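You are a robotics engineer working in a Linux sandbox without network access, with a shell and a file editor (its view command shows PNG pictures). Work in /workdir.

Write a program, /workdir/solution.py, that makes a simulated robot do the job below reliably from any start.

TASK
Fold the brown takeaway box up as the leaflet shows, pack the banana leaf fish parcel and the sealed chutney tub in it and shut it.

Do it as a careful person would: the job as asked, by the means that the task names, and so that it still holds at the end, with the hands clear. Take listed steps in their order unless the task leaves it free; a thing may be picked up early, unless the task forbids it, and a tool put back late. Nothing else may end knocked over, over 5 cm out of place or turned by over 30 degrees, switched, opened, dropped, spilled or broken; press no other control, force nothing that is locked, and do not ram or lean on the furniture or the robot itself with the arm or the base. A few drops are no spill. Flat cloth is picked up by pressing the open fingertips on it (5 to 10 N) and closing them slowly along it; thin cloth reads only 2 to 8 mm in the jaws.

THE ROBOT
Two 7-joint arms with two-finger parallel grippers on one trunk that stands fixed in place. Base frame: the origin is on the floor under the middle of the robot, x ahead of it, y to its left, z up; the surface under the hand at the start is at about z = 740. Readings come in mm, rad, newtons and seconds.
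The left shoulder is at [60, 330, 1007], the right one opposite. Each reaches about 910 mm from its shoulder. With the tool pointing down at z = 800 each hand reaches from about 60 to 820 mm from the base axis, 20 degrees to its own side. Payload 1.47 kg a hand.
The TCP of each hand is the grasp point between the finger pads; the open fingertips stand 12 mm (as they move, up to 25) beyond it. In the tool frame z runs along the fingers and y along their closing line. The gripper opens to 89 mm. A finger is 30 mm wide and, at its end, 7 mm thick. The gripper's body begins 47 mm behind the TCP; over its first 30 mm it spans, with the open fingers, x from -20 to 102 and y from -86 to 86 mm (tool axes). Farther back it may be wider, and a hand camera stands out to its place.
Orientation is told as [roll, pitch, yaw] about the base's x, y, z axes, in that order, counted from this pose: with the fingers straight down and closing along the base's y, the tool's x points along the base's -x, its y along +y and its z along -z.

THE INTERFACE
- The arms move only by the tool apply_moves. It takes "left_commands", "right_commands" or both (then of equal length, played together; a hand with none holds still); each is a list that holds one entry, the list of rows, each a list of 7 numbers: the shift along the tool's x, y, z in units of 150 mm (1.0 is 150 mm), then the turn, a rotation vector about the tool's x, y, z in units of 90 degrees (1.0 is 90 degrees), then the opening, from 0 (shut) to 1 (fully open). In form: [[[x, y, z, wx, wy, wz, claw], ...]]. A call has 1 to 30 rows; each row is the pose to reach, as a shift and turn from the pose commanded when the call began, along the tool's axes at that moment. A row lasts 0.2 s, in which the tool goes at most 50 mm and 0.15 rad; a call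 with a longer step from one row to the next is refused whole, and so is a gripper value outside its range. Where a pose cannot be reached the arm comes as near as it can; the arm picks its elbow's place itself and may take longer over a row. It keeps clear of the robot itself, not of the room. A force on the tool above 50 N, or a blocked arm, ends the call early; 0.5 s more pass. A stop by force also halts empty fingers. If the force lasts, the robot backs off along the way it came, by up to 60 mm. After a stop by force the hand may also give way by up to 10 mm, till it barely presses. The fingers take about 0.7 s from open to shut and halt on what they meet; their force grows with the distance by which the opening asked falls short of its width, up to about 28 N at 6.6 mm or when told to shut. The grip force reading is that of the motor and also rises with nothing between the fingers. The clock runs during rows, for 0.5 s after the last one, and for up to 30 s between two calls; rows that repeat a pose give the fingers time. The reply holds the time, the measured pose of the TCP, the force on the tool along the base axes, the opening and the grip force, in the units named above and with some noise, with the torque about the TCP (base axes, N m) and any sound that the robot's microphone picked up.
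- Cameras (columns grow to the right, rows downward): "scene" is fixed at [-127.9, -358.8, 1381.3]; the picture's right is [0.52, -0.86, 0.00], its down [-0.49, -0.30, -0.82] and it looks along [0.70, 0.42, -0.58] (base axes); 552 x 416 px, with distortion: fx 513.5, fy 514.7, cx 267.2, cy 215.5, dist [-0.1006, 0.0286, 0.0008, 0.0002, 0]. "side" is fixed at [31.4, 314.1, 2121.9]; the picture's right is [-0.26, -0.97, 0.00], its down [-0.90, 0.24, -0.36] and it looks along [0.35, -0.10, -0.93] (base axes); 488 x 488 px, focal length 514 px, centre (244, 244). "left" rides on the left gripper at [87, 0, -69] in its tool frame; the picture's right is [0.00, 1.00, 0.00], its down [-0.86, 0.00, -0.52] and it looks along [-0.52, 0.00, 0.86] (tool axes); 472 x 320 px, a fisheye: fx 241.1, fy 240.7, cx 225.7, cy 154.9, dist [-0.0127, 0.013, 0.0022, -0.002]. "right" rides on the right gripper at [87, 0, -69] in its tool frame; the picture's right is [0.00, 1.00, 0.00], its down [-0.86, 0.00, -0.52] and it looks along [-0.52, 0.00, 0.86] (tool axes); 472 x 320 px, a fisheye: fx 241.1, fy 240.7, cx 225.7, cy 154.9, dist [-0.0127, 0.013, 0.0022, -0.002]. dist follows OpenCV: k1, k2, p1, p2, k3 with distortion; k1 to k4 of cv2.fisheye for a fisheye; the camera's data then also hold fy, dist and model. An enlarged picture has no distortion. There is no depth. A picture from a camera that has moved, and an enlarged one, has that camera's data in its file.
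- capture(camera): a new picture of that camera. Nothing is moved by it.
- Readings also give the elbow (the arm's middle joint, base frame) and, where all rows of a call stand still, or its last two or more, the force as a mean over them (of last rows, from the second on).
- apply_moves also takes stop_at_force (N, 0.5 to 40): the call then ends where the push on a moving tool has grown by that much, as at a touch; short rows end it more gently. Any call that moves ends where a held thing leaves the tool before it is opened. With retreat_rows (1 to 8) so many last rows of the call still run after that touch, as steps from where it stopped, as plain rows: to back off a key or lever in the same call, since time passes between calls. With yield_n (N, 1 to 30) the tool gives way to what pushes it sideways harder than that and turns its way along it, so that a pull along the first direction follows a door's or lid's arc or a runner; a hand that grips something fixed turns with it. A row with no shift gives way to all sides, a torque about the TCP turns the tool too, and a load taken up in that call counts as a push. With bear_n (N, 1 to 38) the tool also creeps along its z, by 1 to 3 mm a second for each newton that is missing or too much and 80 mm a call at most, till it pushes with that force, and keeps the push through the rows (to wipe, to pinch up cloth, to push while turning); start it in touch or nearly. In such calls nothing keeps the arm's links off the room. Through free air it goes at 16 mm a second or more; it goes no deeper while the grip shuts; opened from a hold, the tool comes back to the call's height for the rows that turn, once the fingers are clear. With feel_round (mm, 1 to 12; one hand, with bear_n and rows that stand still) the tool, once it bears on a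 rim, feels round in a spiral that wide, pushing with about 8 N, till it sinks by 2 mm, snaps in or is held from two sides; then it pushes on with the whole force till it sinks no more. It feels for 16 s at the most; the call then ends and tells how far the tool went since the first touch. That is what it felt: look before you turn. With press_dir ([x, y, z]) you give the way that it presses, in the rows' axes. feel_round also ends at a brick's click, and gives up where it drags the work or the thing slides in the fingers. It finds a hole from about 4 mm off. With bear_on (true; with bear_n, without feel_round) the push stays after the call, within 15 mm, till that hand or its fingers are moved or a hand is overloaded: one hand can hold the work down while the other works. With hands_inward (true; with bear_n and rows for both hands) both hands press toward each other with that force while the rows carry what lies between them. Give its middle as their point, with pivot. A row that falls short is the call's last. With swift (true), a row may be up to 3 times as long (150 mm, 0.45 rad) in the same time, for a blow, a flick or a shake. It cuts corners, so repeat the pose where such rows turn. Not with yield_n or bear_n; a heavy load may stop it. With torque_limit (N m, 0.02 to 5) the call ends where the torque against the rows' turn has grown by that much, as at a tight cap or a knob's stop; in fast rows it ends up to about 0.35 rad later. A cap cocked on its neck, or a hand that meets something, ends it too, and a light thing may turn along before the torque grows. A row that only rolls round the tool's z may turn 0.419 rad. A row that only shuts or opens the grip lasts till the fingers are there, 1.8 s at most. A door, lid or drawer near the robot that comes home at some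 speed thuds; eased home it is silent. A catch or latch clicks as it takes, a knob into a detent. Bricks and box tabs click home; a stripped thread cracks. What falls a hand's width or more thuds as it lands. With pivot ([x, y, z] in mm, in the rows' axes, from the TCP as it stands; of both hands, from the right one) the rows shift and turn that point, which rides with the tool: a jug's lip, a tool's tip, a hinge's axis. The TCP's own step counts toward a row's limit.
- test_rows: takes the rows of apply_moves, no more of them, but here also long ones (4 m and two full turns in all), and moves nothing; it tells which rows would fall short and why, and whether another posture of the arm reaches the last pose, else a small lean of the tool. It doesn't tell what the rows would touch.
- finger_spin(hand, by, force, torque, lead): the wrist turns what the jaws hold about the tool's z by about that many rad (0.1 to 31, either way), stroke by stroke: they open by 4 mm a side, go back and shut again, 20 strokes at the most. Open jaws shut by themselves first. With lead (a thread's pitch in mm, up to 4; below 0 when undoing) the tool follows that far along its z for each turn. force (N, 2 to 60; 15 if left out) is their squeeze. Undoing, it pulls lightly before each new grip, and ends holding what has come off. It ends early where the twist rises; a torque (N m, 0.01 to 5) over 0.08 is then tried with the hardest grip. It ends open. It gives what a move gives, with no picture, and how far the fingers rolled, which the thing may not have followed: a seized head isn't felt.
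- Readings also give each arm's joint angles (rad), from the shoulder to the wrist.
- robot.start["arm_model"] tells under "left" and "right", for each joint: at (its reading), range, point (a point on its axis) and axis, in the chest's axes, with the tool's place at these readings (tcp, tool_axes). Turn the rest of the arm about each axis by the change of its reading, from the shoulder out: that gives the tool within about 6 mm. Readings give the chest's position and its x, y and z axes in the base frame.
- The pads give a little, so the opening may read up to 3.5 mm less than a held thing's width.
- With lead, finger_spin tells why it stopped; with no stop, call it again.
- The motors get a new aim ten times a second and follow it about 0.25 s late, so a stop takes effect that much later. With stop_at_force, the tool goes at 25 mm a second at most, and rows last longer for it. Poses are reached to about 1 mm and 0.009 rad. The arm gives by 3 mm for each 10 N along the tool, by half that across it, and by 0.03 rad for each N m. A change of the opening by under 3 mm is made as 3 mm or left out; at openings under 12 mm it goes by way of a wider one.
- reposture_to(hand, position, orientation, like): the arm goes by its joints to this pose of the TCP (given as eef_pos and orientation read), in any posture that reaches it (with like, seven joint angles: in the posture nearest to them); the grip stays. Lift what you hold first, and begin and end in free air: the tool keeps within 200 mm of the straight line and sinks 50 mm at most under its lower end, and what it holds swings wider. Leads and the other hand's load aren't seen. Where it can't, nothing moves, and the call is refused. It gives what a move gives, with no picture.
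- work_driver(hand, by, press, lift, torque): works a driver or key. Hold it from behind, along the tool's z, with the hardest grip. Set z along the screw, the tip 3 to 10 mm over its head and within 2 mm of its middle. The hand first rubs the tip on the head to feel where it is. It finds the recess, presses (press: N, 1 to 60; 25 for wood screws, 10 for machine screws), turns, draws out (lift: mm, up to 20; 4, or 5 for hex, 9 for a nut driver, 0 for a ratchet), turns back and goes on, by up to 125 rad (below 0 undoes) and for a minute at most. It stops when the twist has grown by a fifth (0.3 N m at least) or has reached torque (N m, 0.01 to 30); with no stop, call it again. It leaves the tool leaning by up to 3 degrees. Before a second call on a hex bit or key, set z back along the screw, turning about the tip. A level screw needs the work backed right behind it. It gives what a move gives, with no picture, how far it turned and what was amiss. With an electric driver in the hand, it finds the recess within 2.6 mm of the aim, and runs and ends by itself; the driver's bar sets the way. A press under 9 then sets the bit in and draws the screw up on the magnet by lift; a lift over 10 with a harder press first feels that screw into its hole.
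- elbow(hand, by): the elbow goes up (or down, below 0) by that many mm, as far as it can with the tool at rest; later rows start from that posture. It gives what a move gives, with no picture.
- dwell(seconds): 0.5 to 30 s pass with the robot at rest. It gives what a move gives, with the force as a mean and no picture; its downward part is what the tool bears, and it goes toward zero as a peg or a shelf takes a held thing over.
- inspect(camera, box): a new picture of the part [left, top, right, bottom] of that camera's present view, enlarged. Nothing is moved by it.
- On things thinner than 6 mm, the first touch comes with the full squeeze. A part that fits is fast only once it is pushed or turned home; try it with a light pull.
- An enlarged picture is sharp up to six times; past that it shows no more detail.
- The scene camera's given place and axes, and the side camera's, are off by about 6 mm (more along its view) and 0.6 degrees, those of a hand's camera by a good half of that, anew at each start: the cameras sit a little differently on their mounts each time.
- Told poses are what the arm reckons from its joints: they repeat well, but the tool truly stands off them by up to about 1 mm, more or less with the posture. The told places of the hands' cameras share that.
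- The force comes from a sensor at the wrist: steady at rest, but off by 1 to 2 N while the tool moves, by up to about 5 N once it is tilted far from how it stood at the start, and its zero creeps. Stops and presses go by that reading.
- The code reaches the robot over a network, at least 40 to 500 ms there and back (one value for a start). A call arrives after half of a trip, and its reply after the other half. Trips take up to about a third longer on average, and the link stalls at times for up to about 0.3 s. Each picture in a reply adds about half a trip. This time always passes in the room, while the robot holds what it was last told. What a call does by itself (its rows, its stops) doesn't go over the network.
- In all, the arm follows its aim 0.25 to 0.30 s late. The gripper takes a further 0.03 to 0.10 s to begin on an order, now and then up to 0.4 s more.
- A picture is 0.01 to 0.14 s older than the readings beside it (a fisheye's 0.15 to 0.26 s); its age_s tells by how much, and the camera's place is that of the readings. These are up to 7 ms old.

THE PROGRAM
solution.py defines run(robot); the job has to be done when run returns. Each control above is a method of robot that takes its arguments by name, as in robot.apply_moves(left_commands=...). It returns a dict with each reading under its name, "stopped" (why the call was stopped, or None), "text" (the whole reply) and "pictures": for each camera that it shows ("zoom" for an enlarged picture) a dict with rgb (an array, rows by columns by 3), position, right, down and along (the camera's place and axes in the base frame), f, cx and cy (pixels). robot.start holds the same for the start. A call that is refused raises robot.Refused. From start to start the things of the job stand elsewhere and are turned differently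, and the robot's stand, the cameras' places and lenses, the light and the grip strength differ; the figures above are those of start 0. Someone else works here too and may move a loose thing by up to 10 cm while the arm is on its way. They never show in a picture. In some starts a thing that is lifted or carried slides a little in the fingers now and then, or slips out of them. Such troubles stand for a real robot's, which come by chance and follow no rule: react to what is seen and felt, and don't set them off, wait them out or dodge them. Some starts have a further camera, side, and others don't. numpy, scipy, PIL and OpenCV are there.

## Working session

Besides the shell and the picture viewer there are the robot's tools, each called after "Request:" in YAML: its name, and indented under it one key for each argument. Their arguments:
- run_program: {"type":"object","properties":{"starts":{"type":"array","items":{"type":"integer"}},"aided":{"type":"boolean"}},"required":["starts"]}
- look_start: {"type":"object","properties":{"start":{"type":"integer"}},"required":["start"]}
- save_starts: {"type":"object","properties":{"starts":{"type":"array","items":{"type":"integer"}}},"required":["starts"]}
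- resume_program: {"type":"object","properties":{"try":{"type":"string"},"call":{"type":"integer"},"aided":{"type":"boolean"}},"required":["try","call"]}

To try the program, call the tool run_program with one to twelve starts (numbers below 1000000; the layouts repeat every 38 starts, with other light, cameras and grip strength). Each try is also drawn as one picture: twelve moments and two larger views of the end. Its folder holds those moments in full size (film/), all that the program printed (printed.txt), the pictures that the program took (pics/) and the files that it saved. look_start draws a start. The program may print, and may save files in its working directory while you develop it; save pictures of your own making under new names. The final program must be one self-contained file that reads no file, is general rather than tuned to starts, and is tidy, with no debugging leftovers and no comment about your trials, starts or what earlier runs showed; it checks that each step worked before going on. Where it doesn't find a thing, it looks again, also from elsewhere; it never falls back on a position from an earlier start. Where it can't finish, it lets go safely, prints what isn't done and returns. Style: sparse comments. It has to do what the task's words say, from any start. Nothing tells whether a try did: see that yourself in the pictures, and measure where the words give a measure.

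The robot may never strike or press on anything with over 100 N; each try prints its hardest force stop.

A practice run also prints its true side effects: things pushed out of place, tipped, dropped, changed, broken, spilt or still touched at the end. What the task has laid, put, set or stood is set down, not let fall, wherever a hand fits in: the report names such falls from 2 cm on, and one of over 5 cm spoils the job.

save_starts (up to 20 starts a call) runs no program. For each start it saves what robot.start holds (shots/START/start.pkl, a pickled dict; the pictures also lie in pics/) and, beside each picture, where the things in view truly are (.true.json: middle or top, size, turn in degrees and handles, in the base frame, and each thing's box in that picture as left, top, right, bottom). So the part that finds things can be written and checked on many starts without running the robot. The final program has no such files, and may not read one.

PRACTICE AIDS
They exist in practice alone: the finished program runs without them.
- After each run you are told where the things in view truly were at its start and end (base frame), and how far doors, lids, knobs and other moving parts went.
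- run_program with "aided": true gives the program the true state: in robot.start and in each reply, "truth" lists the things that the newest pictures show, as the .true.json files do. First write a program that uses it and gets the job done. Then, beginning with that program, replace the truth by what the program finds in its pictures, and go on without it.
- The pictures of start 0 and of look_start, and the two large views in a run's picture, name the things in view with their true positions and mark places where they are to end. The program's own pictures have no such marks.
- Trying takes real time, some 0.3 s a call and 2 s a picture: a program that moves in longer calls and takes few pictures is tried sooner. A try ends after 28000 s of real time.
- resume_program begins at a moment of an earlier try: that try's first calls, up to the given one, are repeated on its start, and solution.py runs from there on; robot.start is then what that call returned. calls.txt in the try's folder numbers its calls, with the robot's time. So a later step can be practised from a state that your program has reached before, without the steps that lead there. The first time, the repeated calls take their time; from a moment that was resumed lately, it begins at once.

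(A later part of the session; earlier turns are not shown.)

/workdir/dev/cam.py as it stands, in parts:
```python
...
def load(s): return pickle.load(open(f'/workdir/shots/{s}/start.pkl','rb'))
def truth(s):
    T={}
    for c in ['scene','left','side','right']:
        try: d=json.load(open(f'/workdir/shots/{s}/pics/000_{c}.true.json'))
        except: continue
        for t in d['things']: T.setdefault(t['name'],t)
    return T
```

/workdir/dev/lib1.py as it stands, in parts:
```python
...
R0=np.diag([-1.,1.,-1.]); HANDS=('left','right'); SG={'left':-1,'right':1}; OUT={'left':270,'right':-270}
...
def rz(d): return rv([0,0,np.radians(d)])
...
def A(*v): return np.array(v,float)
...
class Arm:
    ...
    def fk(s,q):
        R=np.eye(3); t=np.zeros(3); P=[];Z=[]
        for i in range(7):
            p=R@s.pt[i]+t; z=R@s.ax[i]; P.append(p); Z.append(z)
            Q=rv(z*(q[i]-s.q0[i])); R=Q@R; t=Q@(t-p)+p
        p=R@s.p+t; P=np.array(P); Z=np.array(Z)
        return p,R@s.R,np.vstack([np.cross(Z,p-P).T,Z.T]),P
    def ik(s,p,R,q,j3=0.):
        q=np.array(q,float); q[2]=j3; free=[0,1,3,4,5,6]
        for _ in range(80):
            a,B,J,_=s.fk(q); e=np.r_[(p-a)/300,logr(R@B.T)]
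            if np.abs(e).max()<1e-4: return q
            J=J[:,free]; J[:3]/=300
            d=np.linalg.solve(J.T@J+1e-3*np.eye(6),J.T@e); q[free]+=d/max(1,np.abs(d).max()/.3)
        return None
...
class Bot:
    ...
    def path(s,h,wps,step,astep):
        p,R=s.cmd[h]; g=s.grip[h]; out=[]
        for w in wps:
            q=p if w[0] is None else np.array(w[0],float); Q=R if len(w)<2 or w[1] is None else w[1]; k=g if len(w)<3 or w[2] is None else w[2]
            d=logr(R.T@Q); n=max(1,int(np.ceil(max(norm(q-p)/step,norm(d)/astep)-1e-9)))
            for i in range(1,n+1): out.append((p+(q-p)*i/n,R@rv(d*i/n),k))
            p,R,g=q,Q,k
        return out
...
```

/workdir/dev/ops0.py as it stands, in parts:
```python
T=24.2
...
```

```bash
cd /workdir/dev; cat > /tmp/t.py <<'E'
import sys; sys.path.insert(0,'/workdir/dev')
from cam import *
exec(open('/workdir/dev/lib1.py').read())
np.set_printoptions(precision=2,suppress=True,linewidth=200)
for s in (0,13,21):
  S=load(s); print(S['chest position'],S['chest axes'])
for h in HANDS:
    arm=Arm(S['arm_model'][h],A(0,0,1007)); sg=-SG[h]
    for p in (A(460,sg*330,800),A(460,sg*100,800),A(380,sg*230,1150),A(520,-sg*20,1100),A(300,sg*100,764),A(750,sg*200,764)):
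      for yaw in (90,180):
        j1=-sg*np.arctan2(p[1]-sg*330,p[0]-60)
        q=arm.ik(p,rz(yaw)@R0,[j1,.2,0,2.,0,.8,0]); q[6]=(q[6]+np.pi)%(2*np.pi)-np.pi
        P=arm.fk(q)[3]
        print(h,p,yaw,'az %.0f'%np.degrees(np.arctan2(p[1]-sg*330,p[0]-60)),q,P[3].round(),P[5].round())
print(S['pictures']['left'].keys()); print({k:v for k,v in S['pictures']['left'].items() if k!='rgb'})
print(sorted(set(truth(s)['brown takeaway box']['centre'][2] for s in range(38))))
E
python3 /tmp/t.py; cat ../runs/051_start28/printed.txt | tail -30; ls ../runs/051_start28
```

```text
[-0.0, 0.1, 1007.0] [[1.0, 0.0004, 0.0], [-0.0004, 1.0, 0.0], [0.0, 0.0, 1.0]]
[-0.0, -0.1, 1007.0] [[1.0, 0.0, 0.0], [0.0, 1.0, 0.0], [0.0, 0.0, 1.0]]
[0.1, 0.2, 1007.1] [[1.0, 0.0004, 0.0], [-0.0004, 1.0, 0.0], [0.0, 0.0, 1.0]]
left [460. 330. 800.] 90 az 0 [-0.    0.08  0.    2.5   0.    0.56 -1.57] [ 135.  330. 1295.] [ 384.  330. 1047.]
left [460. 330. 800.] 180 az 0 [-0.    0.08  0.    2.5   0.    0.56 -0.  ] [ 135.  330. 1295.] [ 384.  330. 1047.]
left [460. 100. 800.] 90 az -30 [ 0.52  0.24  0.    2.27  0.    0.63 -1.05] [ 165.  269. 1279.] [ 394.  138. 1047.]
left [460. 100. 800.] 180 az -30 [0.52 0.24 0.   2.27 0.   0.63 0.52] [ 165.  269. 1279.] [ 394.  138. 1047.]
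left [ 380.  230. 1150.] 90 az -17 [ 0.3  -0.44  0.    1.94 -0.    1.64 -1.27] [ -13.  353. 1295.] [ 308.  253. 1397.]
left [ 380.  230. 1150.] 180 az -17 [ 0.3  -0.44  0.    1.94 -0.    1.64  0.3 ] [ -13.  353. 1295.] [ 308.  253. 1397.]
left [ 520.  -20. 1100.] 90 az -37 [ 0.65  0.4   0.    1.13 -0.    1.61 -0.92] [ 189.  231. 1256.] [ 460.   26. 1347.]
left [ 520.  -20. 1100.] 180 az -37 [ 0.65  0.4   0.    1.13 -0.    1.61  0.65] [ 189.  231. 1256.] [ 460.   26. 1347.]
left [300. 100. 764.] 90 az -44 [ 0.76  0.01  0.    2.74  0.    0.38 -0.81] [ 101.  291. 1299.] [ 245.  153. 1011.]
left [300. 100. 764.] 180 az -44 [0.76 0.01 0.   2.74 0.   0.38 0.76] [ 101.  291. 1299.] [ 245.  153. 1011.]
left [750. 200. 764.] 90 az -11 [ 0.19  1.1   0.    0.93 -0.    1.11 -1.38] [ 340.  277. 1093.] [ 675.  214. 1011.]
left [750. 200. 764.] 180 az -11 [ 0.19  1.1   0.    0.93 -0.    1.11  0.19] [ 340.  277. 1093.] [ 675.  214. 1011.]
right [ 460. -330.  800.] 90 az 0 [-0.    0.08  0.    2.5  -0.    0.56  1.57] [ 136. -330. 1295.] [ 384. -330. 1047.]
right [ 460. -330.  800.] 180 az 0 [ 0.    0.08  0.    2.5  -0.    0.56  0.  ] [ 136. -330. 1295.] [ 384. -330. 1047.]
right [ 460. -100.  800.] 90 az 30 [ 0.52  0.24  0.    2.27 -0.    0.63  2.09] [ 165. -269. 1279.] [ 394. -138. 1047.]
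right [ 460. -100.  800.] 180 az 30 [ 0.52  0.24  0.    2.27 -0.    0.63  0.52] [ 165. -269. 1279.] [ 394. -138. 1047.]
right [ 380. -230. 1150.] 90 az 17 [ 0.3  -0.44  0.    1.94  0.    1.64  1.87] [ -13. -353. 1295.] [ 308. -253. 1397.]
right [ 380. -230. 1150.] 180 az 17 [ 0.3  -0.44  0.    1.94  0.    1.64  0.3 ] [ -13. -353. 1295.] [ 307. -253. 1397.]
right [ 520.   20. 1100.] 90 az 37 [0.65 0.4  0.   1.13 0.   1.61 2.22] [ 190. -231. 1256.] [ 460.  -26. 1347.]
right [ 520.   20. 1100.] 180 az 37 [0.65 0.4  0.   1.13 0.   1.61 0.65] [ 190. -231. 1256.] [ 460.  -26. 1347.]
right [ 300. -100.  764.] 90 az 44 [ 0.76  0.01  0.    2.74 -0.    0.38  2.34] [ 101. -291. 1299.] [ 245. -153. 1011.]
right [ 300. -100.  764.] 180 az 44 [ 0.76  0.01  0.    2.74 -0.    0.38  0.76] [ 101. -291. 1299.] [ 245. -153. 1011.]
right [ 750. -200.  764.] 90 az 11 [0.19 1.1  0.   0.93 0.   1.11 1.76] [ 340. -277. 1093.] [ 675. -214. 1011.]
right [ 750. -200.  764.] 180 az 11 [0.19 1.1  0.   0.93 0.   1.11 0.19] [ 340. -277. 1093.] [ 675. -214. 1011.]
dict_keys(['position', 'right', 'down', 'along', 'f', 'cx', 'cy', 'fy', 'dist', 'model', 'age_s', 'rgb'])
{'position': array([ 372.4,  225.9, 1074.6]), 'right': array([-0.,  1.,  0.]), 'down': array([ 0.86, -0.  ,  0.52]), 'along': array([ 0.52,  0.  , -0.86]), 'f': 241.1, 'cx': 225.7, 'cy': 154.9, 'fy': 240.7, 'dist': array([-0.01,  0.01,  0.  , -0.  ]), 'model': 'fisheye', 'age_s': 0.177}
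[741.0]
    403,111,741 y-90 t0 BW=90 FW=89 IW=92 L=69 LBE=90 LF=57 LLW=88 LS=89 RBE=90 RLW=95 RS=89 WT=87
   -100 t=573 [   0.7 -101.    57.1] F [ 0.8 -1.1 -0.8] w 0.0 shift [0. 0.]
   -100 t=573 [ 0.1 57.6 71.1] F [-0.3  1.8  2.9] w 0.0 shift [0. 0.]
    402,111,741 y-90 t0 BW=90 FW=89 IW=92 L=68 LBE=89 LF=66 LLW=88 RBE=89 RFE=89 RLW=95 RS=89 WT=87
   -90 t=575 [  0.5 -91.1  56.7] F [-0.2 -2.2 -1.4] w 0.0 shift [0. 0.]
   -90 t=575 [ 0.1 58.8 72.8] F [-0.9  2.6  5.8] w 0.0 shift [0. 0.]
    402,111,741 y-90 t0 BW=89 FW=89 IW=92 L=66 LBE=89 LF=81 LLW=88 RBE=89 RFE=89 RLW=95 RS=89 WT=87
   -81 t=576 [  0.3 -82.3  57. ] F [-0.6 -2.5 -1.8] w 0.0 shift [0. 0.]
   -81 t=576 [ 0.1 59.8 74. ] F [-1.2  3.1  7.5] w 0.0 shift [0. 0.]
    402,111,741 y-90 t0 BW=89 FW=89 IW=92 L=65 LBE=89 LF=93 LLW=88 RBE=89 RFE=89 RLW=95 RS=89 WT=87
   75 t=578 [ 0.4 60.  73.4] F [-2.1  2.9 14.1] w 0.0 shift [0. 0.]
   75 t=578 [  0.7 -82.8  55.8] F [-0.6 -2.7 -3.3] w 0.0 shift [0. 0.]
    402,110,741 y-90 t0 BW=88 FW=89 IW=92 L=67 LBE=89 LF=92 LLW=88 RBE=89 RFE=89 RLW=95 RS=89 WT=87
   80 t=580 [ 0.6 57.  65.4] F [0.  3.  6.9] w 0.0 shift [0. 0.]
   80 t=580 [  0.4 -82.5  57. ] F [-0.  -2.7 -1.7] w 0.0 shift [0. 0.]
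    402,110,741 y-90 t0 BW=89 FW=89 IW=92 L=76 LBE=89 LF=99 LLW=88 RBE=89 RFE=89 RLW=95 RS=89 WT=87
   84 t=581 [ 0.4 57.4 63.1] F [0.3 4.1 8.5] w 0.0 shift [0. 0.]
   84 t=581 [  0.7 -83.1  56.6] F [ 0.1 -4.  -2.4] w 0.0 shift [0. 0.]
    402,110,741 y-90 t0 BW=88 FW=89 IW=92 L=79 LBE=89 LF=95 LLW=88 LS=89 RBE=89 RFE=89 RLW=95 WT=87
   82 t=587 [  0.4 -30.2  70.6] F [-0.6  0.4 -0.8] w 0.0 shift [0. 0.]
    400,110,741 y-90 t0 BW=87 FW=89 IW=92 L=87 LBE=89 LF=90 LLW=88 LS=89 RBE=89 RLW=95 RS=89 WT=87
   87 t=589 [  0.1 -31.5  59.1] F [-0.3  0.3  0. ] w 0.0 shift [0. 0.]
    400,110,741 y-90 t0 BW=87 FW=89 IW=92 L=90 LBE=89 LF=89 LLW=88 LS=89 RBE=89 RLW=94 RS=89 WT=87
   89 t=591 [  0.3 -31.8  55.2] F [-0.3  0.5  0.4] w 0.0 shift [0. 0.]
    400,110,741 y-90 t0 BW=87 FW=89 IW=92 L=91 LBE=89 LF=87 LLW=88 LS=89 RBE=89 RLW=94 RS=89 WT=87
   90.5 t=593 [  0.4 -31.4  51.4] F [-0.2  0.2  0.7] w 0.0 shift [0. 0.]
    400,110,741 y-90 t0 BW=87 FW=89 IW=92 L=93 LBE=89 LF=86 LLW=88 LS=89 RBE=89 RLW=94 RS=89 WT=87
    400,110,741 y-90 t0 BW=87 FW=89 IW=92 L=93 LBE=89 LF=86 LLW=88 LS=89 RBE=89 RLW=94 RS=89 WT=87
    400,110,741 y-90 t0 BW=87 FW=89 IW=92 L=93 LBE=89 LF=86 LLW=88 LS=89 RLW=94 RS=89 WT=87
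    400,110,741 y-90 t0 BW=87 FW=89 IW=92 L=93 LBE=89 LF=86 LLW=88 LS=89 RLW=94 RS=89 WT=87
calls.txt
film
film.png
pics
printed.txt
solution.py
```

```bash
cd /workdir; python3 - <<'E'
import sys; sys.path.insert(0,'dev')
from cam import *
ims=[]
for s in (0,9,16,22,27,36):
    S=load(s); ims.append(np.vstack([S['pictures']['left']['rgb'],S['pictures']['right']['rgb']]))
im=np.vstack([np.hstack(ims[:3]),np.hstack(ims[3:])])
cv2.imwrite('pics/w.png',im[...,::-1])
E
```

```text
(no output)
```

View /workdir/pics/w.png

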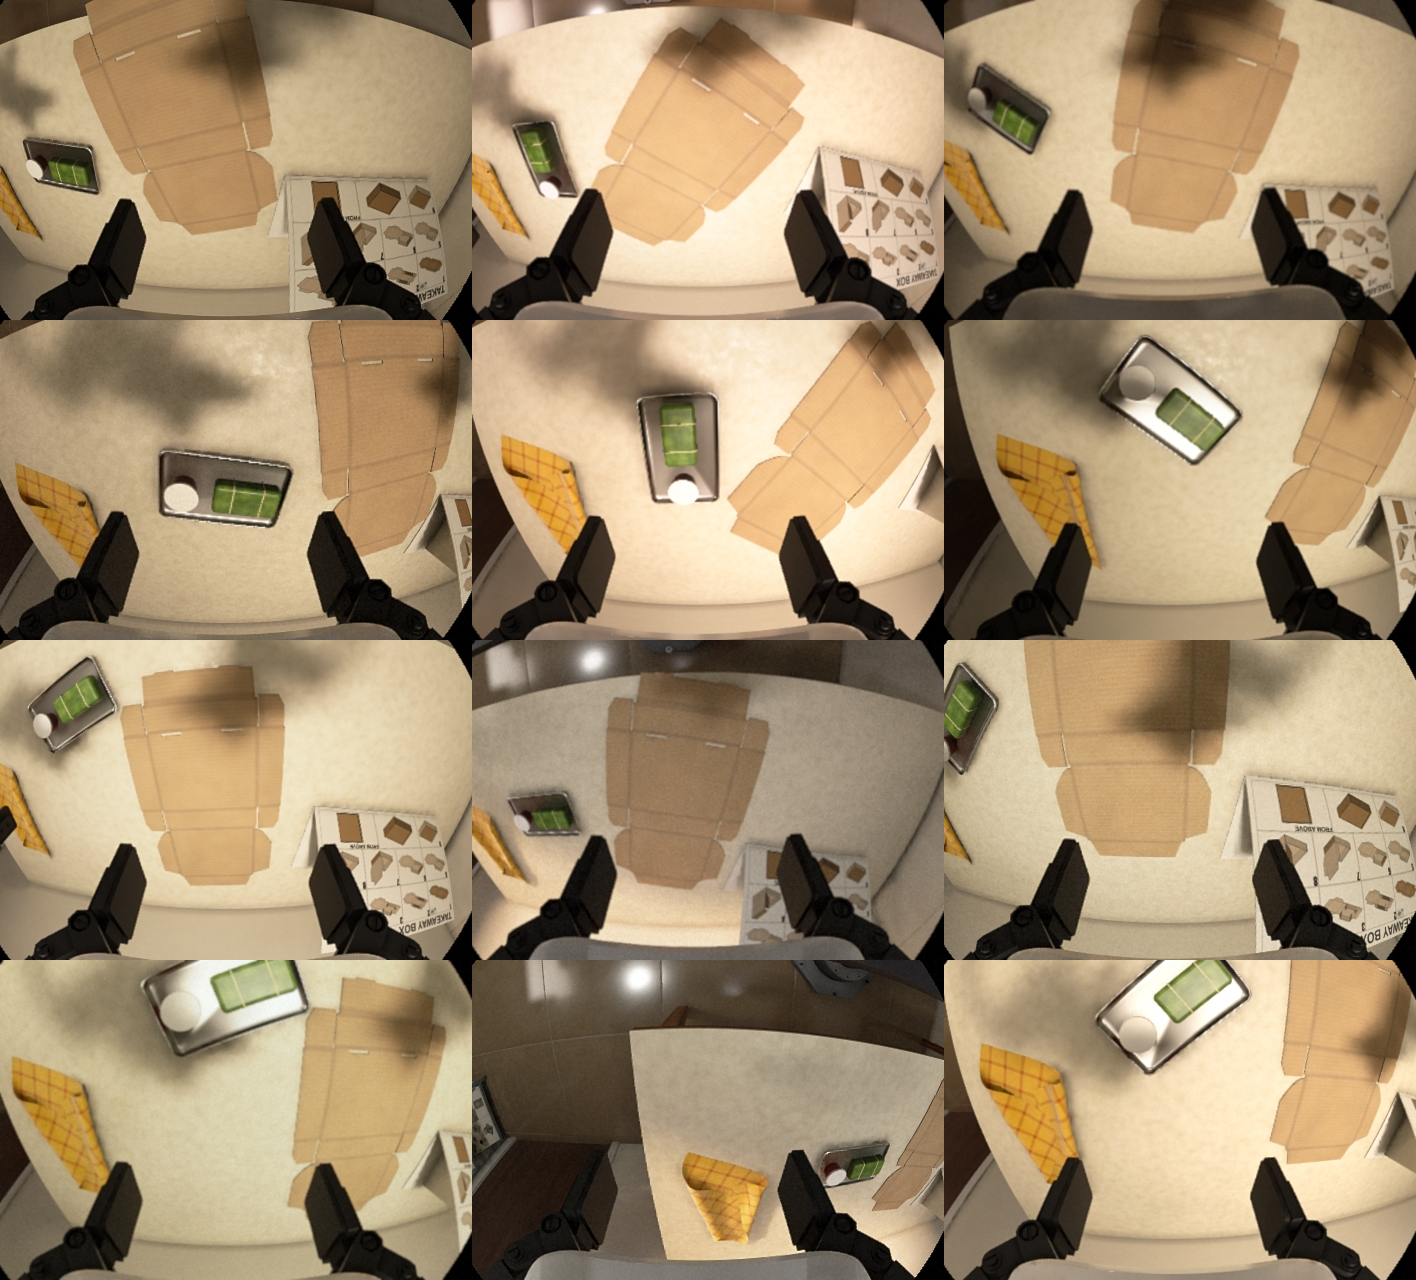

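```bash
mkdir -p /workdir/src; cd /workdir/src; cat > core.py <<'E'
"""Folds the takeaway box, packs the parcel and the tub, and shuts it.

Box frame: origin under the middle of the base, X to the right, Y toward the lid.
Lengths are in mm, angles in degrees. A hand's heading is 0 with its camera toward -Y.
"""
import cv2
import numpy as np
from scipy import ndimage
from scipy.optimize import least_squares
from scipy.spatial.transform import Rotation

norm, interp = np.linalg.norm, np.interp

TABLE = 740.0
DOWN = np.diag([-1.0, 1.0, -1.0])
SIDE = {'left': 1, 'right': -1}
OTHER = {'left': 'right', 'right': 'left'}
JAWS = 88.8
JOINT_GIVE = np.array([0.61, 1.07, 1.46, 1.09, 3.57, 2.0, 0.0]) * 1e-6
TOOL_GIVE = np.diag([0.25, 0.25, 0.296])


class Failed(Exception):
    pass


def vec(*v):
    return np.array(v, float)


def sin(a):
    return np.sin(np.radians(a))


def cos(a):
    return np.cos(np.radians(a))


def bearing(v):
    return np.degrees(np.arctan2(v[..., 1], v[..., 0]))


def wrap(a):
    return (a + 180) % 360 - 180


def rot(v):
    return Rotation.from_rotvec(v).as_matrix()


def rot_x(a):
    return rot([np.radians(a), 0, 0])


def rot_z(a):
    return rot([0, 0, np.radians(a)])


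def rotvec(R):
    return Rotation.from_matrix(R).as_rotvec()


def shoulder(hand):
    return vec(60, 330 * SIDE[hand])


def tip_length(width):
    """How far the fingertips stand beyond the TCP at this opening."""
    return np.sqrt(55 ** 2 - (35.465 - (JAWS - width) / 2) ** 2) - 30.04


def wrist_angle(hand, xy, yaw):
    """Roll of a downward tool from where its camera faces the shoulder; it can't pass 0."""
    return (yaw - bearing(xy - shoulder(hand))) % 360


class Frame:
    """A pose on the table."""

    def __init__(self, x, y, yaw):
        self.pose = vec(x, y, yaw)
        self.origin, self.yaw, self.R = vec(x, y, TABLE), yaw, rot_z(yaw)

    def world(self, points):
        return self.origin + np.asarray(points, float) @ self.R.T

    def local(self, points):
        return (points - self.origin) @ self.R

    def tip(self, x, y, z, heading, width=0, tilt=0):
        """The waypoint that puts the middle of the fingertips at this point."""
        R = self.R @ rot_x(tilt) @ rot_z(90 + heading) @ DOWN
        return self.world((x, y, z)) - R[:, 2] * tip_length(width), R, width


class Arm:
    def __init__(self, model, chest):
        self.q0 = np.array(model['at'])
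        self.points = np.array(model['point']) + chest
        self.axes = np.array(model['axis']) / norm(model['axis'], axis=1)[:, None]
        self.p = np.array(model['tcp']) + chest
        self.R = Rotation.from_matrix(np.array(model['tool_axes']).T).as_matrix()

    def forward(self, q):
        R, t, points, axes = np.eye(3), np.zeros(3), [], []
        for point, axis, angle in zip(self.points, self.axes, q - self.q0):
            points.append(R @ point + t)
            axes.append(R @ axis)
            Q = rot(axes[-1] * angle)
            R, t = Q @ R, Q @ (t - points[-1]) + points[-1]
        p = R @ self.p + t
        return p, R @ self.R, np.hstack([np.cross(axes, p - points), axes]).T

    def inverse(self, p, R, q):
        """Joint angles with the upper arm untwisted, so that the elbow stands straight up."""
        free = [0, 1, 3, 4, 5, 6]
        for _ in range(80):
            p1, R1, J = self.forward(q)
            error = np.r_[(p - p1) / 300, rotvec(R @ R1.T)]
            J = J[:, free] / vec(300, 300, 300, 1, 1, 1)[:, None]
            step = np.linalg.solve(J.T @ J + 1e-3 * np.eye(6), J.T @ error)
            q[free] += step / max(1, np.abs(step).max() / 0.3)
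        q[6] = np.radians(wrap(np.degrees(q[6])))
        return q


class Rig:
    """Plays waypoints (position, rotation, opening) and keeps the latest readings."""

    def __init__(self, robot):
        self.robot, self.last, self.aim = robot, robot.start, {}
        chest = np.array(robot.start['chest position'])
        self.arms = {h: Arm(robot.start['arm_model'][h], chest) for h in SIDE}
        for hand in SIDE:
            self.aim[hand] = (*self.pose(hand), min(JAWS, self.width(hand)))

    def pose(self, hand):
        R = Rotation.from_euler('xyz', self.last[hand + '_orientation']).as_matrix()
        return np.array(self.last[hand + '_eef_pos']), R @ DOWN

    def force(self, hand):
        return np.array(self.last[hand + '_ft_force'])

    def width(self, hand):
        return self.last[hand + '_width']

    def fingertip(self, hand):
        p, R = self.pose(hand)
        return p + R[:, 2] * tip_length(self.width(hand))

    def give(self, hand):
        """Deflection of the fingertip per newton on it."""
        _, R, J = self.arms[hand].forward(np.array(self.last[hand + '_joint angles']))
        J = J[:3] + np.cross(J[3:].T, R[:, 2] * tip_length(0)).T
        return (J * JOINT_GIVE) @ J.T + R @ TOOL_GIVE @ R.T

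    def sync(self, hand):
        p, R = self.pose(hand)
        if norm(self.force(hand)) > 4:
            p = p - self.give(hand) @ self.force(hand)
        self.aim[hand] = (p, R, self.aim[hand][2])

    def wait(self, seconds):
        self.last = self.robot.dwell(seconds=seconds)

    def rows(self, hand, waypoints, step, turn):
        p, R, _ = self.aim[hand]
        rows = []
        for q, Q, width in waypoints:
            w = rotvec(R.T @ Q)
            n = max(1, int(np.ceil(max(norm(q - p) / step, norm(w) / turn) - 1e-9)))
            rows += [(p + (q - p) * k / n, R @ rot(w * k / n), width) for k in range(1, n + 1)]
            p, R = q, Q
        return rows

    def play(self, paths, step=40, turn=0.14, **options):
        """Moves the hands together; returns why the robot stopped, if it did."""
        rows = {h: self.rows(h, path, step, turn) for h, path in paths.items()}
        n = max(map(len, rows.values()))
        rows = {h: r + r[-1:] * (n - len(r)) for h, r in rows.items()}
        for i in range(0, n, 30):
            commands = {}
            for hand, r in rows.items():
                p, R, _ = self.aim[hand]
                commands[hand + '_commands'] = [[
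                    np.r_[R.T @ (q - p) / 150, rotvec(R.T @ Q) / (np.pi / 2), w / JAWS].tolist()
                    for q, Q, w in r[i:i + 30]]]
                self.aim[hand] = r[i:i + 30][-1]
            self.last = self.robot.apply_moves(**commands, **options)
            short = 'out of reach' in self.last['text']
            for hand in SIDE:
                astray = norm(self.aim[hand][0] - self.pose(hand)[0]) > 2.5
                if self.last['stopped'] or (short and hand in rows) or (
                        astray and norm(self.force(hand)) < 2):
                    self.sync(hand)
            if short:
                raise Failed('an arm could not follow its path')
            if self.last['stopped']:
                return self.last['stopped']
        return None

    def move(self, hand, waypoints, **options):
        return self.play({hand: waypoints}, **options)

    def raised(self, hand, by, width=None):
        p, R, now = self.aim[hand]
        return p + vec(0, 0, by), R, now if width is None else width

    def route(self, hand, goal, clear=0):
        """Waypoints up, across and down to the goal, rolling the way the wrist allows."""
        p, R, width = self.aim[hand]
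        q, Q, end_width = goal
        z = max(p[2], q[2], TABLE + clear + tip_length(0))
        a, b = (wrist_angle(hand, s[:2], bearing((S @ DOWN)[:, 0])) for s, S in ((p, R), (q, Q)))
        path = [(vec(*p[:2], z), R, width)]
        n = int(abs(b - a) // 60) + 1
        for k in np.arange(1, n) / n:
            xy = (p + (q - p) * k)[:2]
            yaw = a + (b - a) * k + bearing(xy - shoulder(hand))
            path.append((vec(*xy, z), rot_z(yaw) @ DOWN, end_width))
        return path + [(vec(*q[:2], z), Q, end_width), goal]

    def travel(self, clear=0, **goals):
        if self.play({h: self.route(h, goal, clear) + [goal] for h, goal in goals.items()}):
            raise Failed('a hand met something on its way')
        for hand in goals:
            self.sync(hand)

    def posture(self, hand, goal):
        p, R, _ = goal
        swing = -SIDE[hand] * np.radians(bearing(p[:2] - shoulder(hand)))
        like = self.arms[hand].inverse(p, R, vec(swing, 0.2, 0, 2, 0, 0.8, 0))
        self.last = self.robot.reposture_to(
            hand=hand, position=p.tolist(), like=like.tolist(),
            orientation=Rotation.from_matrix(R @ DOWN).as_euler('xyz').tolist())
        self.sync(hand)


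E
cat > x_survey.py <<'E'
import pickle
def vw(x,y,z,yaw,back=10):
    return vec(x,y,TABLE+z), rot_z(yaw)@rot([0,np.radians(back),0])@DOWN, JAWS
def run(robot):
    r=Rig(robot); out=[]; T={}
    def shot(h):
        c=robot.capture(camera=h); out.append((h,c['pictures'][h],r.pose(h)))
        for t in c.get('truth') or []: T[t['name']]=t
    r.posture('right',vw(380,-230,400,0)); print(r.last['time'])
    r.posture('left',vw(380,230,400,0)); print(r.last['time'])
    r.wait(.5); shot('left'); shot('right')
    r.travel(left=vw(560,80,360,90),right=vw(480,-330,360,90)); print(r.last['time']); shot('left'); shot('right')
    r.travel(left=vw(500,170,360,270)); print(r.last['time']); shot('left')
    pickle.dump((out,T),open('survey.pkl','wb'))
E
cat > build.sh <<'E'
#!/bin/bash
cd /workdir/src; cat "$@" > ../solution.py
E
chmod +x build.sh; ./build.sh core.py x_survey.py
```

```text
(no output)
```

Request:
run_program:
  starts: [0,13,15]
  aided: true

```text
start 0: the program ran to its end; ended at 24 s after 11 calls; force stops 0; side effects: none; picture: runs/052_start0/film.png
truly, at the start (base frame, mm): brown takeaway box middle [445.0, 88.0, 741.0], turned -76.0 degrees; banana leaf fish parcel middle [596.0, -158.0, 758.0], turned -8.0 degrees; brown takeaway box inside top [447.0, 88.0, 743.0], turned -76.0 degrees; sealed chutney tub middle [582.0, -253.0, 760.0], turned -8.0 degrees; small steel tray middle [591.0, -194.0, 746.0], turned -8.0 degrees; brown takeaway box right side middle [474.0, -33.0, 741.0], turned to 0.0 degrees (shut 90.0, open 0.0); brown takeaway box right front ear middle [365.0, -60.0, 741.0], turned to -0.0 degrees (shut 90.0, open 0.0); brown takeaway box left side middle [415.0, 208.0, 741.0], turned to 0.0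 degrees (shut 90.0, open 0.0); brown takeaway box left back ear middle [524.0, 234.0, 741.0], turned to 0.0 degrees (shut 90.0, open 0.0); brown takeaway box left front ear middle [306.0, 181.0, 741.0], turned to -0.0 degrees (shut 90.0, open 0.0); brown takeaway box right back ear middle [582.0, -7.0, 741.0], turned to 0.0 degrees (shut 90.0, open 0.0); brown takeaway box back wall middle [553.0, 114.0, 741.0], turned to -0.0 degrees (shut 90.0, open 0.0); brown takeaway box front wall middle [336.0, 61.0, 741.0], turned to -0.0 degrees (shut 90.0, open 0.0); brown takeaway box wall top middle [309.0, 54.0, 741.0], turned to -0.0 degrees (shut 90.0, open 0.0); brown takeaway box inner wall middle [282.0, 48.0, 741.0], turned to -0.0 degrees (shut 90.0, open 0.0); brown takeaway box left lid wing middle [633.0, 251.0, 741.0], turned to 0.0 degrees (shut 90.0, open 0.0)
truly, at the end (base frame, mm): brown takeaway box middle [445.0, 88.0, 741.0], turned -76.0 degrees; banana leaf fish parcel middle [596.0, -158.0, 758.0], turned -8.0 degrees; brown takeaway box inside top [447.0, 88.0, 743.0], turned -76.0 degrees; sealed chutney tub middle [582.0, -253.0, 760.0], turned -8.0 degrees; brown takeaway box left back ear middle [524.0, 234.0, 741.0], turned to 0.0 degrees (shut 90.0, open 0.0); brown takeaway box back wall middle [553.0, 114.0, 741.0], turned to -0.0 degrees (shut 90.0, open 0.0); brown takeaway box left side middle [415.0, 208.0, 741.0], turned to 0.0 degrees (shut 90.0, open 0.0); brown takeaway box left lid wing middle [633.0, 251.0, 741.0], turned to 0.0 degrees (shut 90.0, open 0.0); brown takeaway box lid middle [657.0, 139.0, 741.0], turned to 0.0 degrees (shut 90.0, open 0.0); small steel tray middle [591.0, -194.0, 746.0], turned -8.0 degrees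; brown takeaway box right back ear middle [582.0, -7.0, 741.0], turned to 0.0 degrees (shut 90.0, open 0.0); brown takeaway box left front ear middle [306.0, 181.0, 741.0], turned to -0.0 degrees (shut 90.0, open 0.0); brown takeaway box front wall middle [336.0, 61.0, 741.0], turned to -0.0 degrees (shut 90.0, open 0.0); brown takeaway box right side middle [474.0, -33.0, 741.0], turned to 0.0 degrees (shut 90.0, open 0.0); brown takeaway box wall top middle [309.0, 54.0, 741.0], turned to -0.0 degrees (shut 90.0, open 0.0); brown takeaway box right lid wing middle [687.0, 29.0, 741.0], turned to 0.0 degrees (shut 90.0, open 0.0)
truly, parts that move: brown takeaway box right side turns from 90 (shut) to 0 (open) degrees: 0 at the start, 0 to 0 on the way, 0 at the end; brown takeaway box right front ear turns from 90 (shut) to 0 (open) degrees: -0 at the start, -0 to -0 on the way, -0 at the end; brown takeaway box left side turns from 90 (shut) to 0 (open) degrees: 0 at the start, 0 to 0 on the way, 0 at the end; brown takeaway box left back ear turns from 90 (shut) to 0 (open) degrees: 0 at the start, 0 to 0 on the way, 0 at the end; brown takeaway box left front ear turns from 90 (shut) to 0 (open) degrees: -0 at the start, -0 to -0 on the way, -0 at the end; brown takeaway box right back ear turns from 90 (shut) to 0 (open) degrees: 0 at the start, 0 to 0 on the way, 0 at the end; brown takeaway box back wall turns from 90 (shut) to 0 (open) degrees: -0 at the start, -0 to -0 on the way, -0 at the end; brown takeaway box front wall turns from 90 (shut) to 0 (open) degrees: -0 at the start, -0 to -0 on the way, -0 at the end
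2.6
4.3
16.1
23.5

start 13: the program ran to its end; ended at 26 s after 11 calls; force stops 0; side effects: none; picture: runs/052_start13/film.png
truly, at the start (base frame, mm): brown takeaway box middle [505.0, 126.0, 741.0], turned -70.0 degrees; banana leaf fish parcel middle [510.0, -113.0, 758.0], turned 88.0 degrees; brown takeaway box inside top [506.0, 127.0, 743.0], turned -70.0 degrees; sealed chutney tub middle [606.0, -116.0, 760.0], turned 88.0 degrees; brown takeaway box left front ear middle [357.0, 205.0, 741.0], turned to -0.0 degrees (shut 90.0, open 0.0); brown takeaway box left side middle [462.0, 243.0, 741.0], turned to 0.0 degrees (shut 90.0, open 0.0); brown takeaway box front wall middle [399.0, 88.0, 741.0], turned to -0.0 degrees (shut 90.0, open 0.0); brown takeaway box wall top middle [373.0, 79.0, 741.0], turned to -0.0 degrees (shut 90.0, open 0.0); brown takeaway box inner wall middle [347.0, 69.0, 741.0], turned to -0.0 degrees (shut 90.0, open 0.0); brown takeaway box left back ear middle [567.0, 281.0, 741.0], turned to 0.0 degrees (shut 90.0, open 0.0); brown takeaway box back wall middle [610.0, 164.0, 741.0], turned to -0.0 degrees (shut 90.0, open 0.0); brown takeaway box right front ear middle [441.0, -28.0, 741.0], turned to -0.0 degrees (shut 90.0, open 0.0); brown takeaway box right side middle [547.0, 10.0, 741.0], turned to 0.0 degrees (shut 90.0, open 0.0); brown takeaway box left lid wing middle [674.0, 309.0, 741.0], turned to 0.0 degrees (shut 90.0, open 0.0); brown takeaway box right back ear middle [651.0, 48.0, 741.0], turned to 0.0 degrees (shut 90.0, open 0.0); yellow napkin middle [761.0, -460.0, 746.0], its own corners [[686.0, -458.0, 741.0], [584.0, -554.0, 742.0], [771.0, -398.0, 742.0], [955.0,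 -393.0, 749.0]], 54% lying open
truly, at the end (base frame, mm): brown takeaway box middle [505.0, 126.0, 741.0], turned -70.0 degrees; banana leaf fish parcel middle [510.0, -113.0, 758.0], turned 88.0 degrees; brown takeaway box inside top [506.0, 127.0, 743.0], turned -70.0 degrees; sealed chutney tub middle [606.0, -116.0, 760.0], turned 88.0 degrees; brown takeaway box left side middle [462.0, 243.0, 741.0], turned to 0.0 degrees (shut 90.0, open 0.0); brown takeaway box back wall middle [610.0, 164.0, 741.0], turned to -0.0 degrees (shut 90.0, open 0.0); brown takeaway box front wall middle [399.0, 88.0, 741.0], turned to -0.0 degrees (shut 90.0, open 0.0); brown takeaway box left back ear middle [567.0, 281.0, 741.0], turned to 0.0 degrees (shut 90.0, open 0.0); brown takeaway box left front ear middle [357.0, 205.0, 741.0], turned to -0.0 degrees (shut 90.0, open 0.0); brown takeaway box wall top middle [373.0, 79.0, 741.0], turned to -0.0 degrees (shut 90.0, open 0.0); brown takeaway box right side middle [547.0, 10.0, 741.0], turned to 0.0 degrees (shut 90.0, open 0.0); brown takeaway box inner wall middle [347.0, 69.0, 741.0], turned to -0.0 degrees (shut 90.0, open 0.0); brown takeaway box right back ear middle [651.0, 48.0, 741.0], turned to 0.0 degrees (shut 90.0, open 0.0); brown takeaway box right front ear middle [441.0, -28.0, 741.0], turned to -0.0 degrees (shut 90.0, open 0.0); brown takeaway box lid middle [710.0, 201.0, 741.0], turned to 0.0 degrees (shut 90.0, open 0.0); small steel tray middle [546.0, -114.0, 746.0], turned 88.0 degrees
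truly, parts that move: brown takeaway box left front ear turns from 90 (shut) to 0 (open) degrees: -0 at the start, -0 to -0 on the way, -0 at the end; brown takeaway box left side turns from 90 (shut) to 0 (open) degrees: 0 at the start, 0 to 0 on the way, 0 at the end; brown takeaway box front wall turns from 90 (shut) to 0 (open) degrees: -0 at the start, -0 to -0 on the way, -0 at the end; brown takeaway box wall top turns from 90 (shut) to 0 (open) degrees: -0 at the start, -0 to -0 on the way, -0 at the end; brown takeaway box inner wall turns from 90 (shut) to 0 (open) degrees: -0 at the start, -0 to -0 on the way, -0 at the end; brown takeaway box left back ear turns from 90 (shut) to 0 (open) degrees: 0 at the start, 0 to 0 on the way, 0 at the end; brown takeaway box back wall turns from 90 (shut) to 0 (open) degrees: -0 at the start, -0 to -0 on the way, -0 at the end; brown takeaway box right front ear turns from 90 (shut) to 0 (open) degrees: -0 at the start, -0 to -0 on the way, -0 at the end
6.8
8.2
19.3
26.1

start 15: the program ran to its end; ended at 23 s after 11 calls; force stops 0; side effects: none; picture: runs/052_start15/film.png
truly, at the start (base frame, mm): brown takeaway box middle [458.0, 126.0, 741.0], turned 33.0 degrees; banana leaf fish parcel middle [515.0, -230.0, 758.0], turned 11.0 degrees; brown takeaway box inside top [457.0, 127.0, 743.0], turned 33.0 degrees; sealed chutney tub middle [535.0, -324.0, 760.0], turned 11.0 degrees; small steel tray middle [523.0, -266.0, 746.0], turned 11.0 degrees; brown takeaway box back wall middle [397.0, 220.0, 741.0], turned to -0.0 degrees (shut 90.0, open 0.0); brown takeaway box left side middle [353.0, 59.0, 741.0], turned to 0.0 degrees (shut 90.0, open 0.0); brown takeaway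 box right side middle [562.0, 193.0, 741.0], turned to -0.0 degrees (shut 90.0, open 0.0); brown takeaway box left back ear middle [293.0, 152.0, 741.0], turned to 0.0 degrees (shut 90.0, open 0.0); brown takeaway box right back ear middle [502.0, 286.0, 741.0], turned to 0.0 degrees (shut 90.0, open 0.0); brown takeaway box front wall middle [518.0, 31.0, 741.0], turned to -0.0 degrees (shut 90.0, open 0.0); brown takeaway box wall top middle [533.0, 8.0, 741.0], turned to -0.0 degrees (shut 90.0, open 0.0); brown takeaway box lid middle [340.0, 309.0, 741.0], turned to 0.0 degrees (shut 90.0, open 0.0); brown takeaway box left front ear middle [414.0, -36.0, 741.0], turned to -0.0 degrees (shut 90.0, open 0.0); brown takeaway box right front ear middle [623.0, 98.0, 741.0], turned to -0.0 degrees (shut 90.0, open 0.0); brown takeaway box inner wall middle [548.0, -16.0, 741.0], turned to 0.0 degrees (shut 90.0, open 0.0)
truly, at the end (base frame, mm): brown takeaway box middle [458.0, 126.0, 741.0], turned 33.0 degrees; banana leaf fish parcel middle [515.0, -230.0, 758.0], turned 11.0 degrees; brown takeaway box inside top [457.0, 127.0, 743.0], turned 33.0 degrees; sealed chutney tub middle [535.0, -324.0, 760.0], turned 11.0 degrees; brown takeaway box right side middle [562.0, 193.0, 741.0], turned to -0.0 degrees (shut 90.0, open 0.0); small steel tray middle [523.0, -266.0, 746.0], turned 11.0 degrees; brown takeaway box back wall middle [397.0, 220.0, 741.0], turned to -0.0 degrees (shut 90.0, open 0.0); brown takeaway box right back ear middle [502.0, 286.0, 741.0], turned to 0.0 degrees (shut 90.0, open 0.0); brown takeaway box front wall middle [518.0, 31.0, 741.0], turned to -0.0 degrees (shut 90.0, open 0.0); brown takeaway box right front ear middle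 [623.0, 98.0, 741.0], turned to -0.0 degrees (shut 90.0, open 0.0); brown takeaway box wall top middle [533.0, 8.0, 741.0], turned to -0.0 degrees (shut 90.0, open 0.0); brown takeaway box left side middle [353.0, 59.0, 741.0], turned to 0.0 degrees (shut 90.0, open 0.0); brown takeaway box inner wall middle [548.0, -16.0, 741.0], turned to 0.0 degrees (shut 90.0, open 0.0); brown takeaway box left back ear middle [293.0, 152.0, 741.0], turned to 0.0 degrees (shut 90.0, open 0.0); brown takeaway box lid middle [340.0, 309.0, 741.0], turned to 0.0 degrees (shut 90.0, open 0.0); brown takeaway box right lid wing middle [434.0, 374.0, 741.0], turned to 0.0 degrees (shut 90.0, open 0.0)
truly, parts that move: brown takeaway box back wall turns from 90 (shut) to 0 (open) degrees: -0 at the start, -0 to -0 on the way, -0 at the end; brown takeaway box left side turns from 90 (shut) to 0 (open) degrees: 0 at the start, 0 to 0 on the way, 0 at the end; brown takeaway box right side turns from 90 (shut) to 0 (open) degrees: -0 at the start, -0 to -0 on the way, -0 at the end; brown takeaway box left back ear turns from 90 (shut) to 0 (open) degrees: 0 at the start, 0 to 0 on the way, 0 at the end; brown takeaway box right back ear turns from 90 (shut) to 0 (open) degrees: 0 at the start, 0 to 0 on the way, 0 at the end; brown takeaway box front wall turns from 90 (shut) to 0 (open) degrees: -0 at the start, -0 to -0 on the way, -0 at the end; brown takeaway box wall top turns from 90 (shut) to 0 (open) degrees: -0 at the start, -0 to -0 on the way, -0 at the end; brown takeaway box lid turns from 90 (shut) to 0 (open) degrees: 0 at the start, 0 to 0 on the way, 0 at the end
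2.6
4.3
15.8
22.9
```

```bash
cd /workdir; python3 - <<'E'
import pickle,numpy as np,cv2
rows=[]
for s in (0,13,15):
    o,T=pickle.load(open(f'runs/052_start{s}/survey.pkl','rb'))
    rows.append(np.hstack([c['rgb'] for h,c,p in o]))
cv2.imwrite('pics/w.png',cv2.resize(np.vstack(rows)[...,::-1],None,fx=.8,fy=.8,interpolation=cv2.INTER_AREA))
print({k:v for k,v in o[0][1].items() if k!='rgb'},o[0][2])
E
```

```text
{'position': array([ 306.4,  229.4, 1222.4]), 'right': array([-4.0e-04,  1.0e+00,  1.6e-03]), 'down': array([ 9.326e-01, -2.000e-04,  3.609e-01]), 'along': array([ 0.3609,  0.0017, -0.9326]), 'f': 241.1, 'cx': 225.7, 'cy': 154.9, 'fy': 240.7, 'dist': array([-0.0127,  0.013 ,  0.0022, -0.002 ]), 'model': 'fisheye', 'age_s': 0.197} (array([ 379.8,  229.9, 1140. ]), array([[-9.84726539e-01,  3.48216043e-04, -1.74107789e-01],
       [ 0.00000000e+00,  9.99998000e-01,  1.99999867e-03],
       [ 1.74108138e-01,  1.96945176e-03, -9.84724569e-01]]))
```

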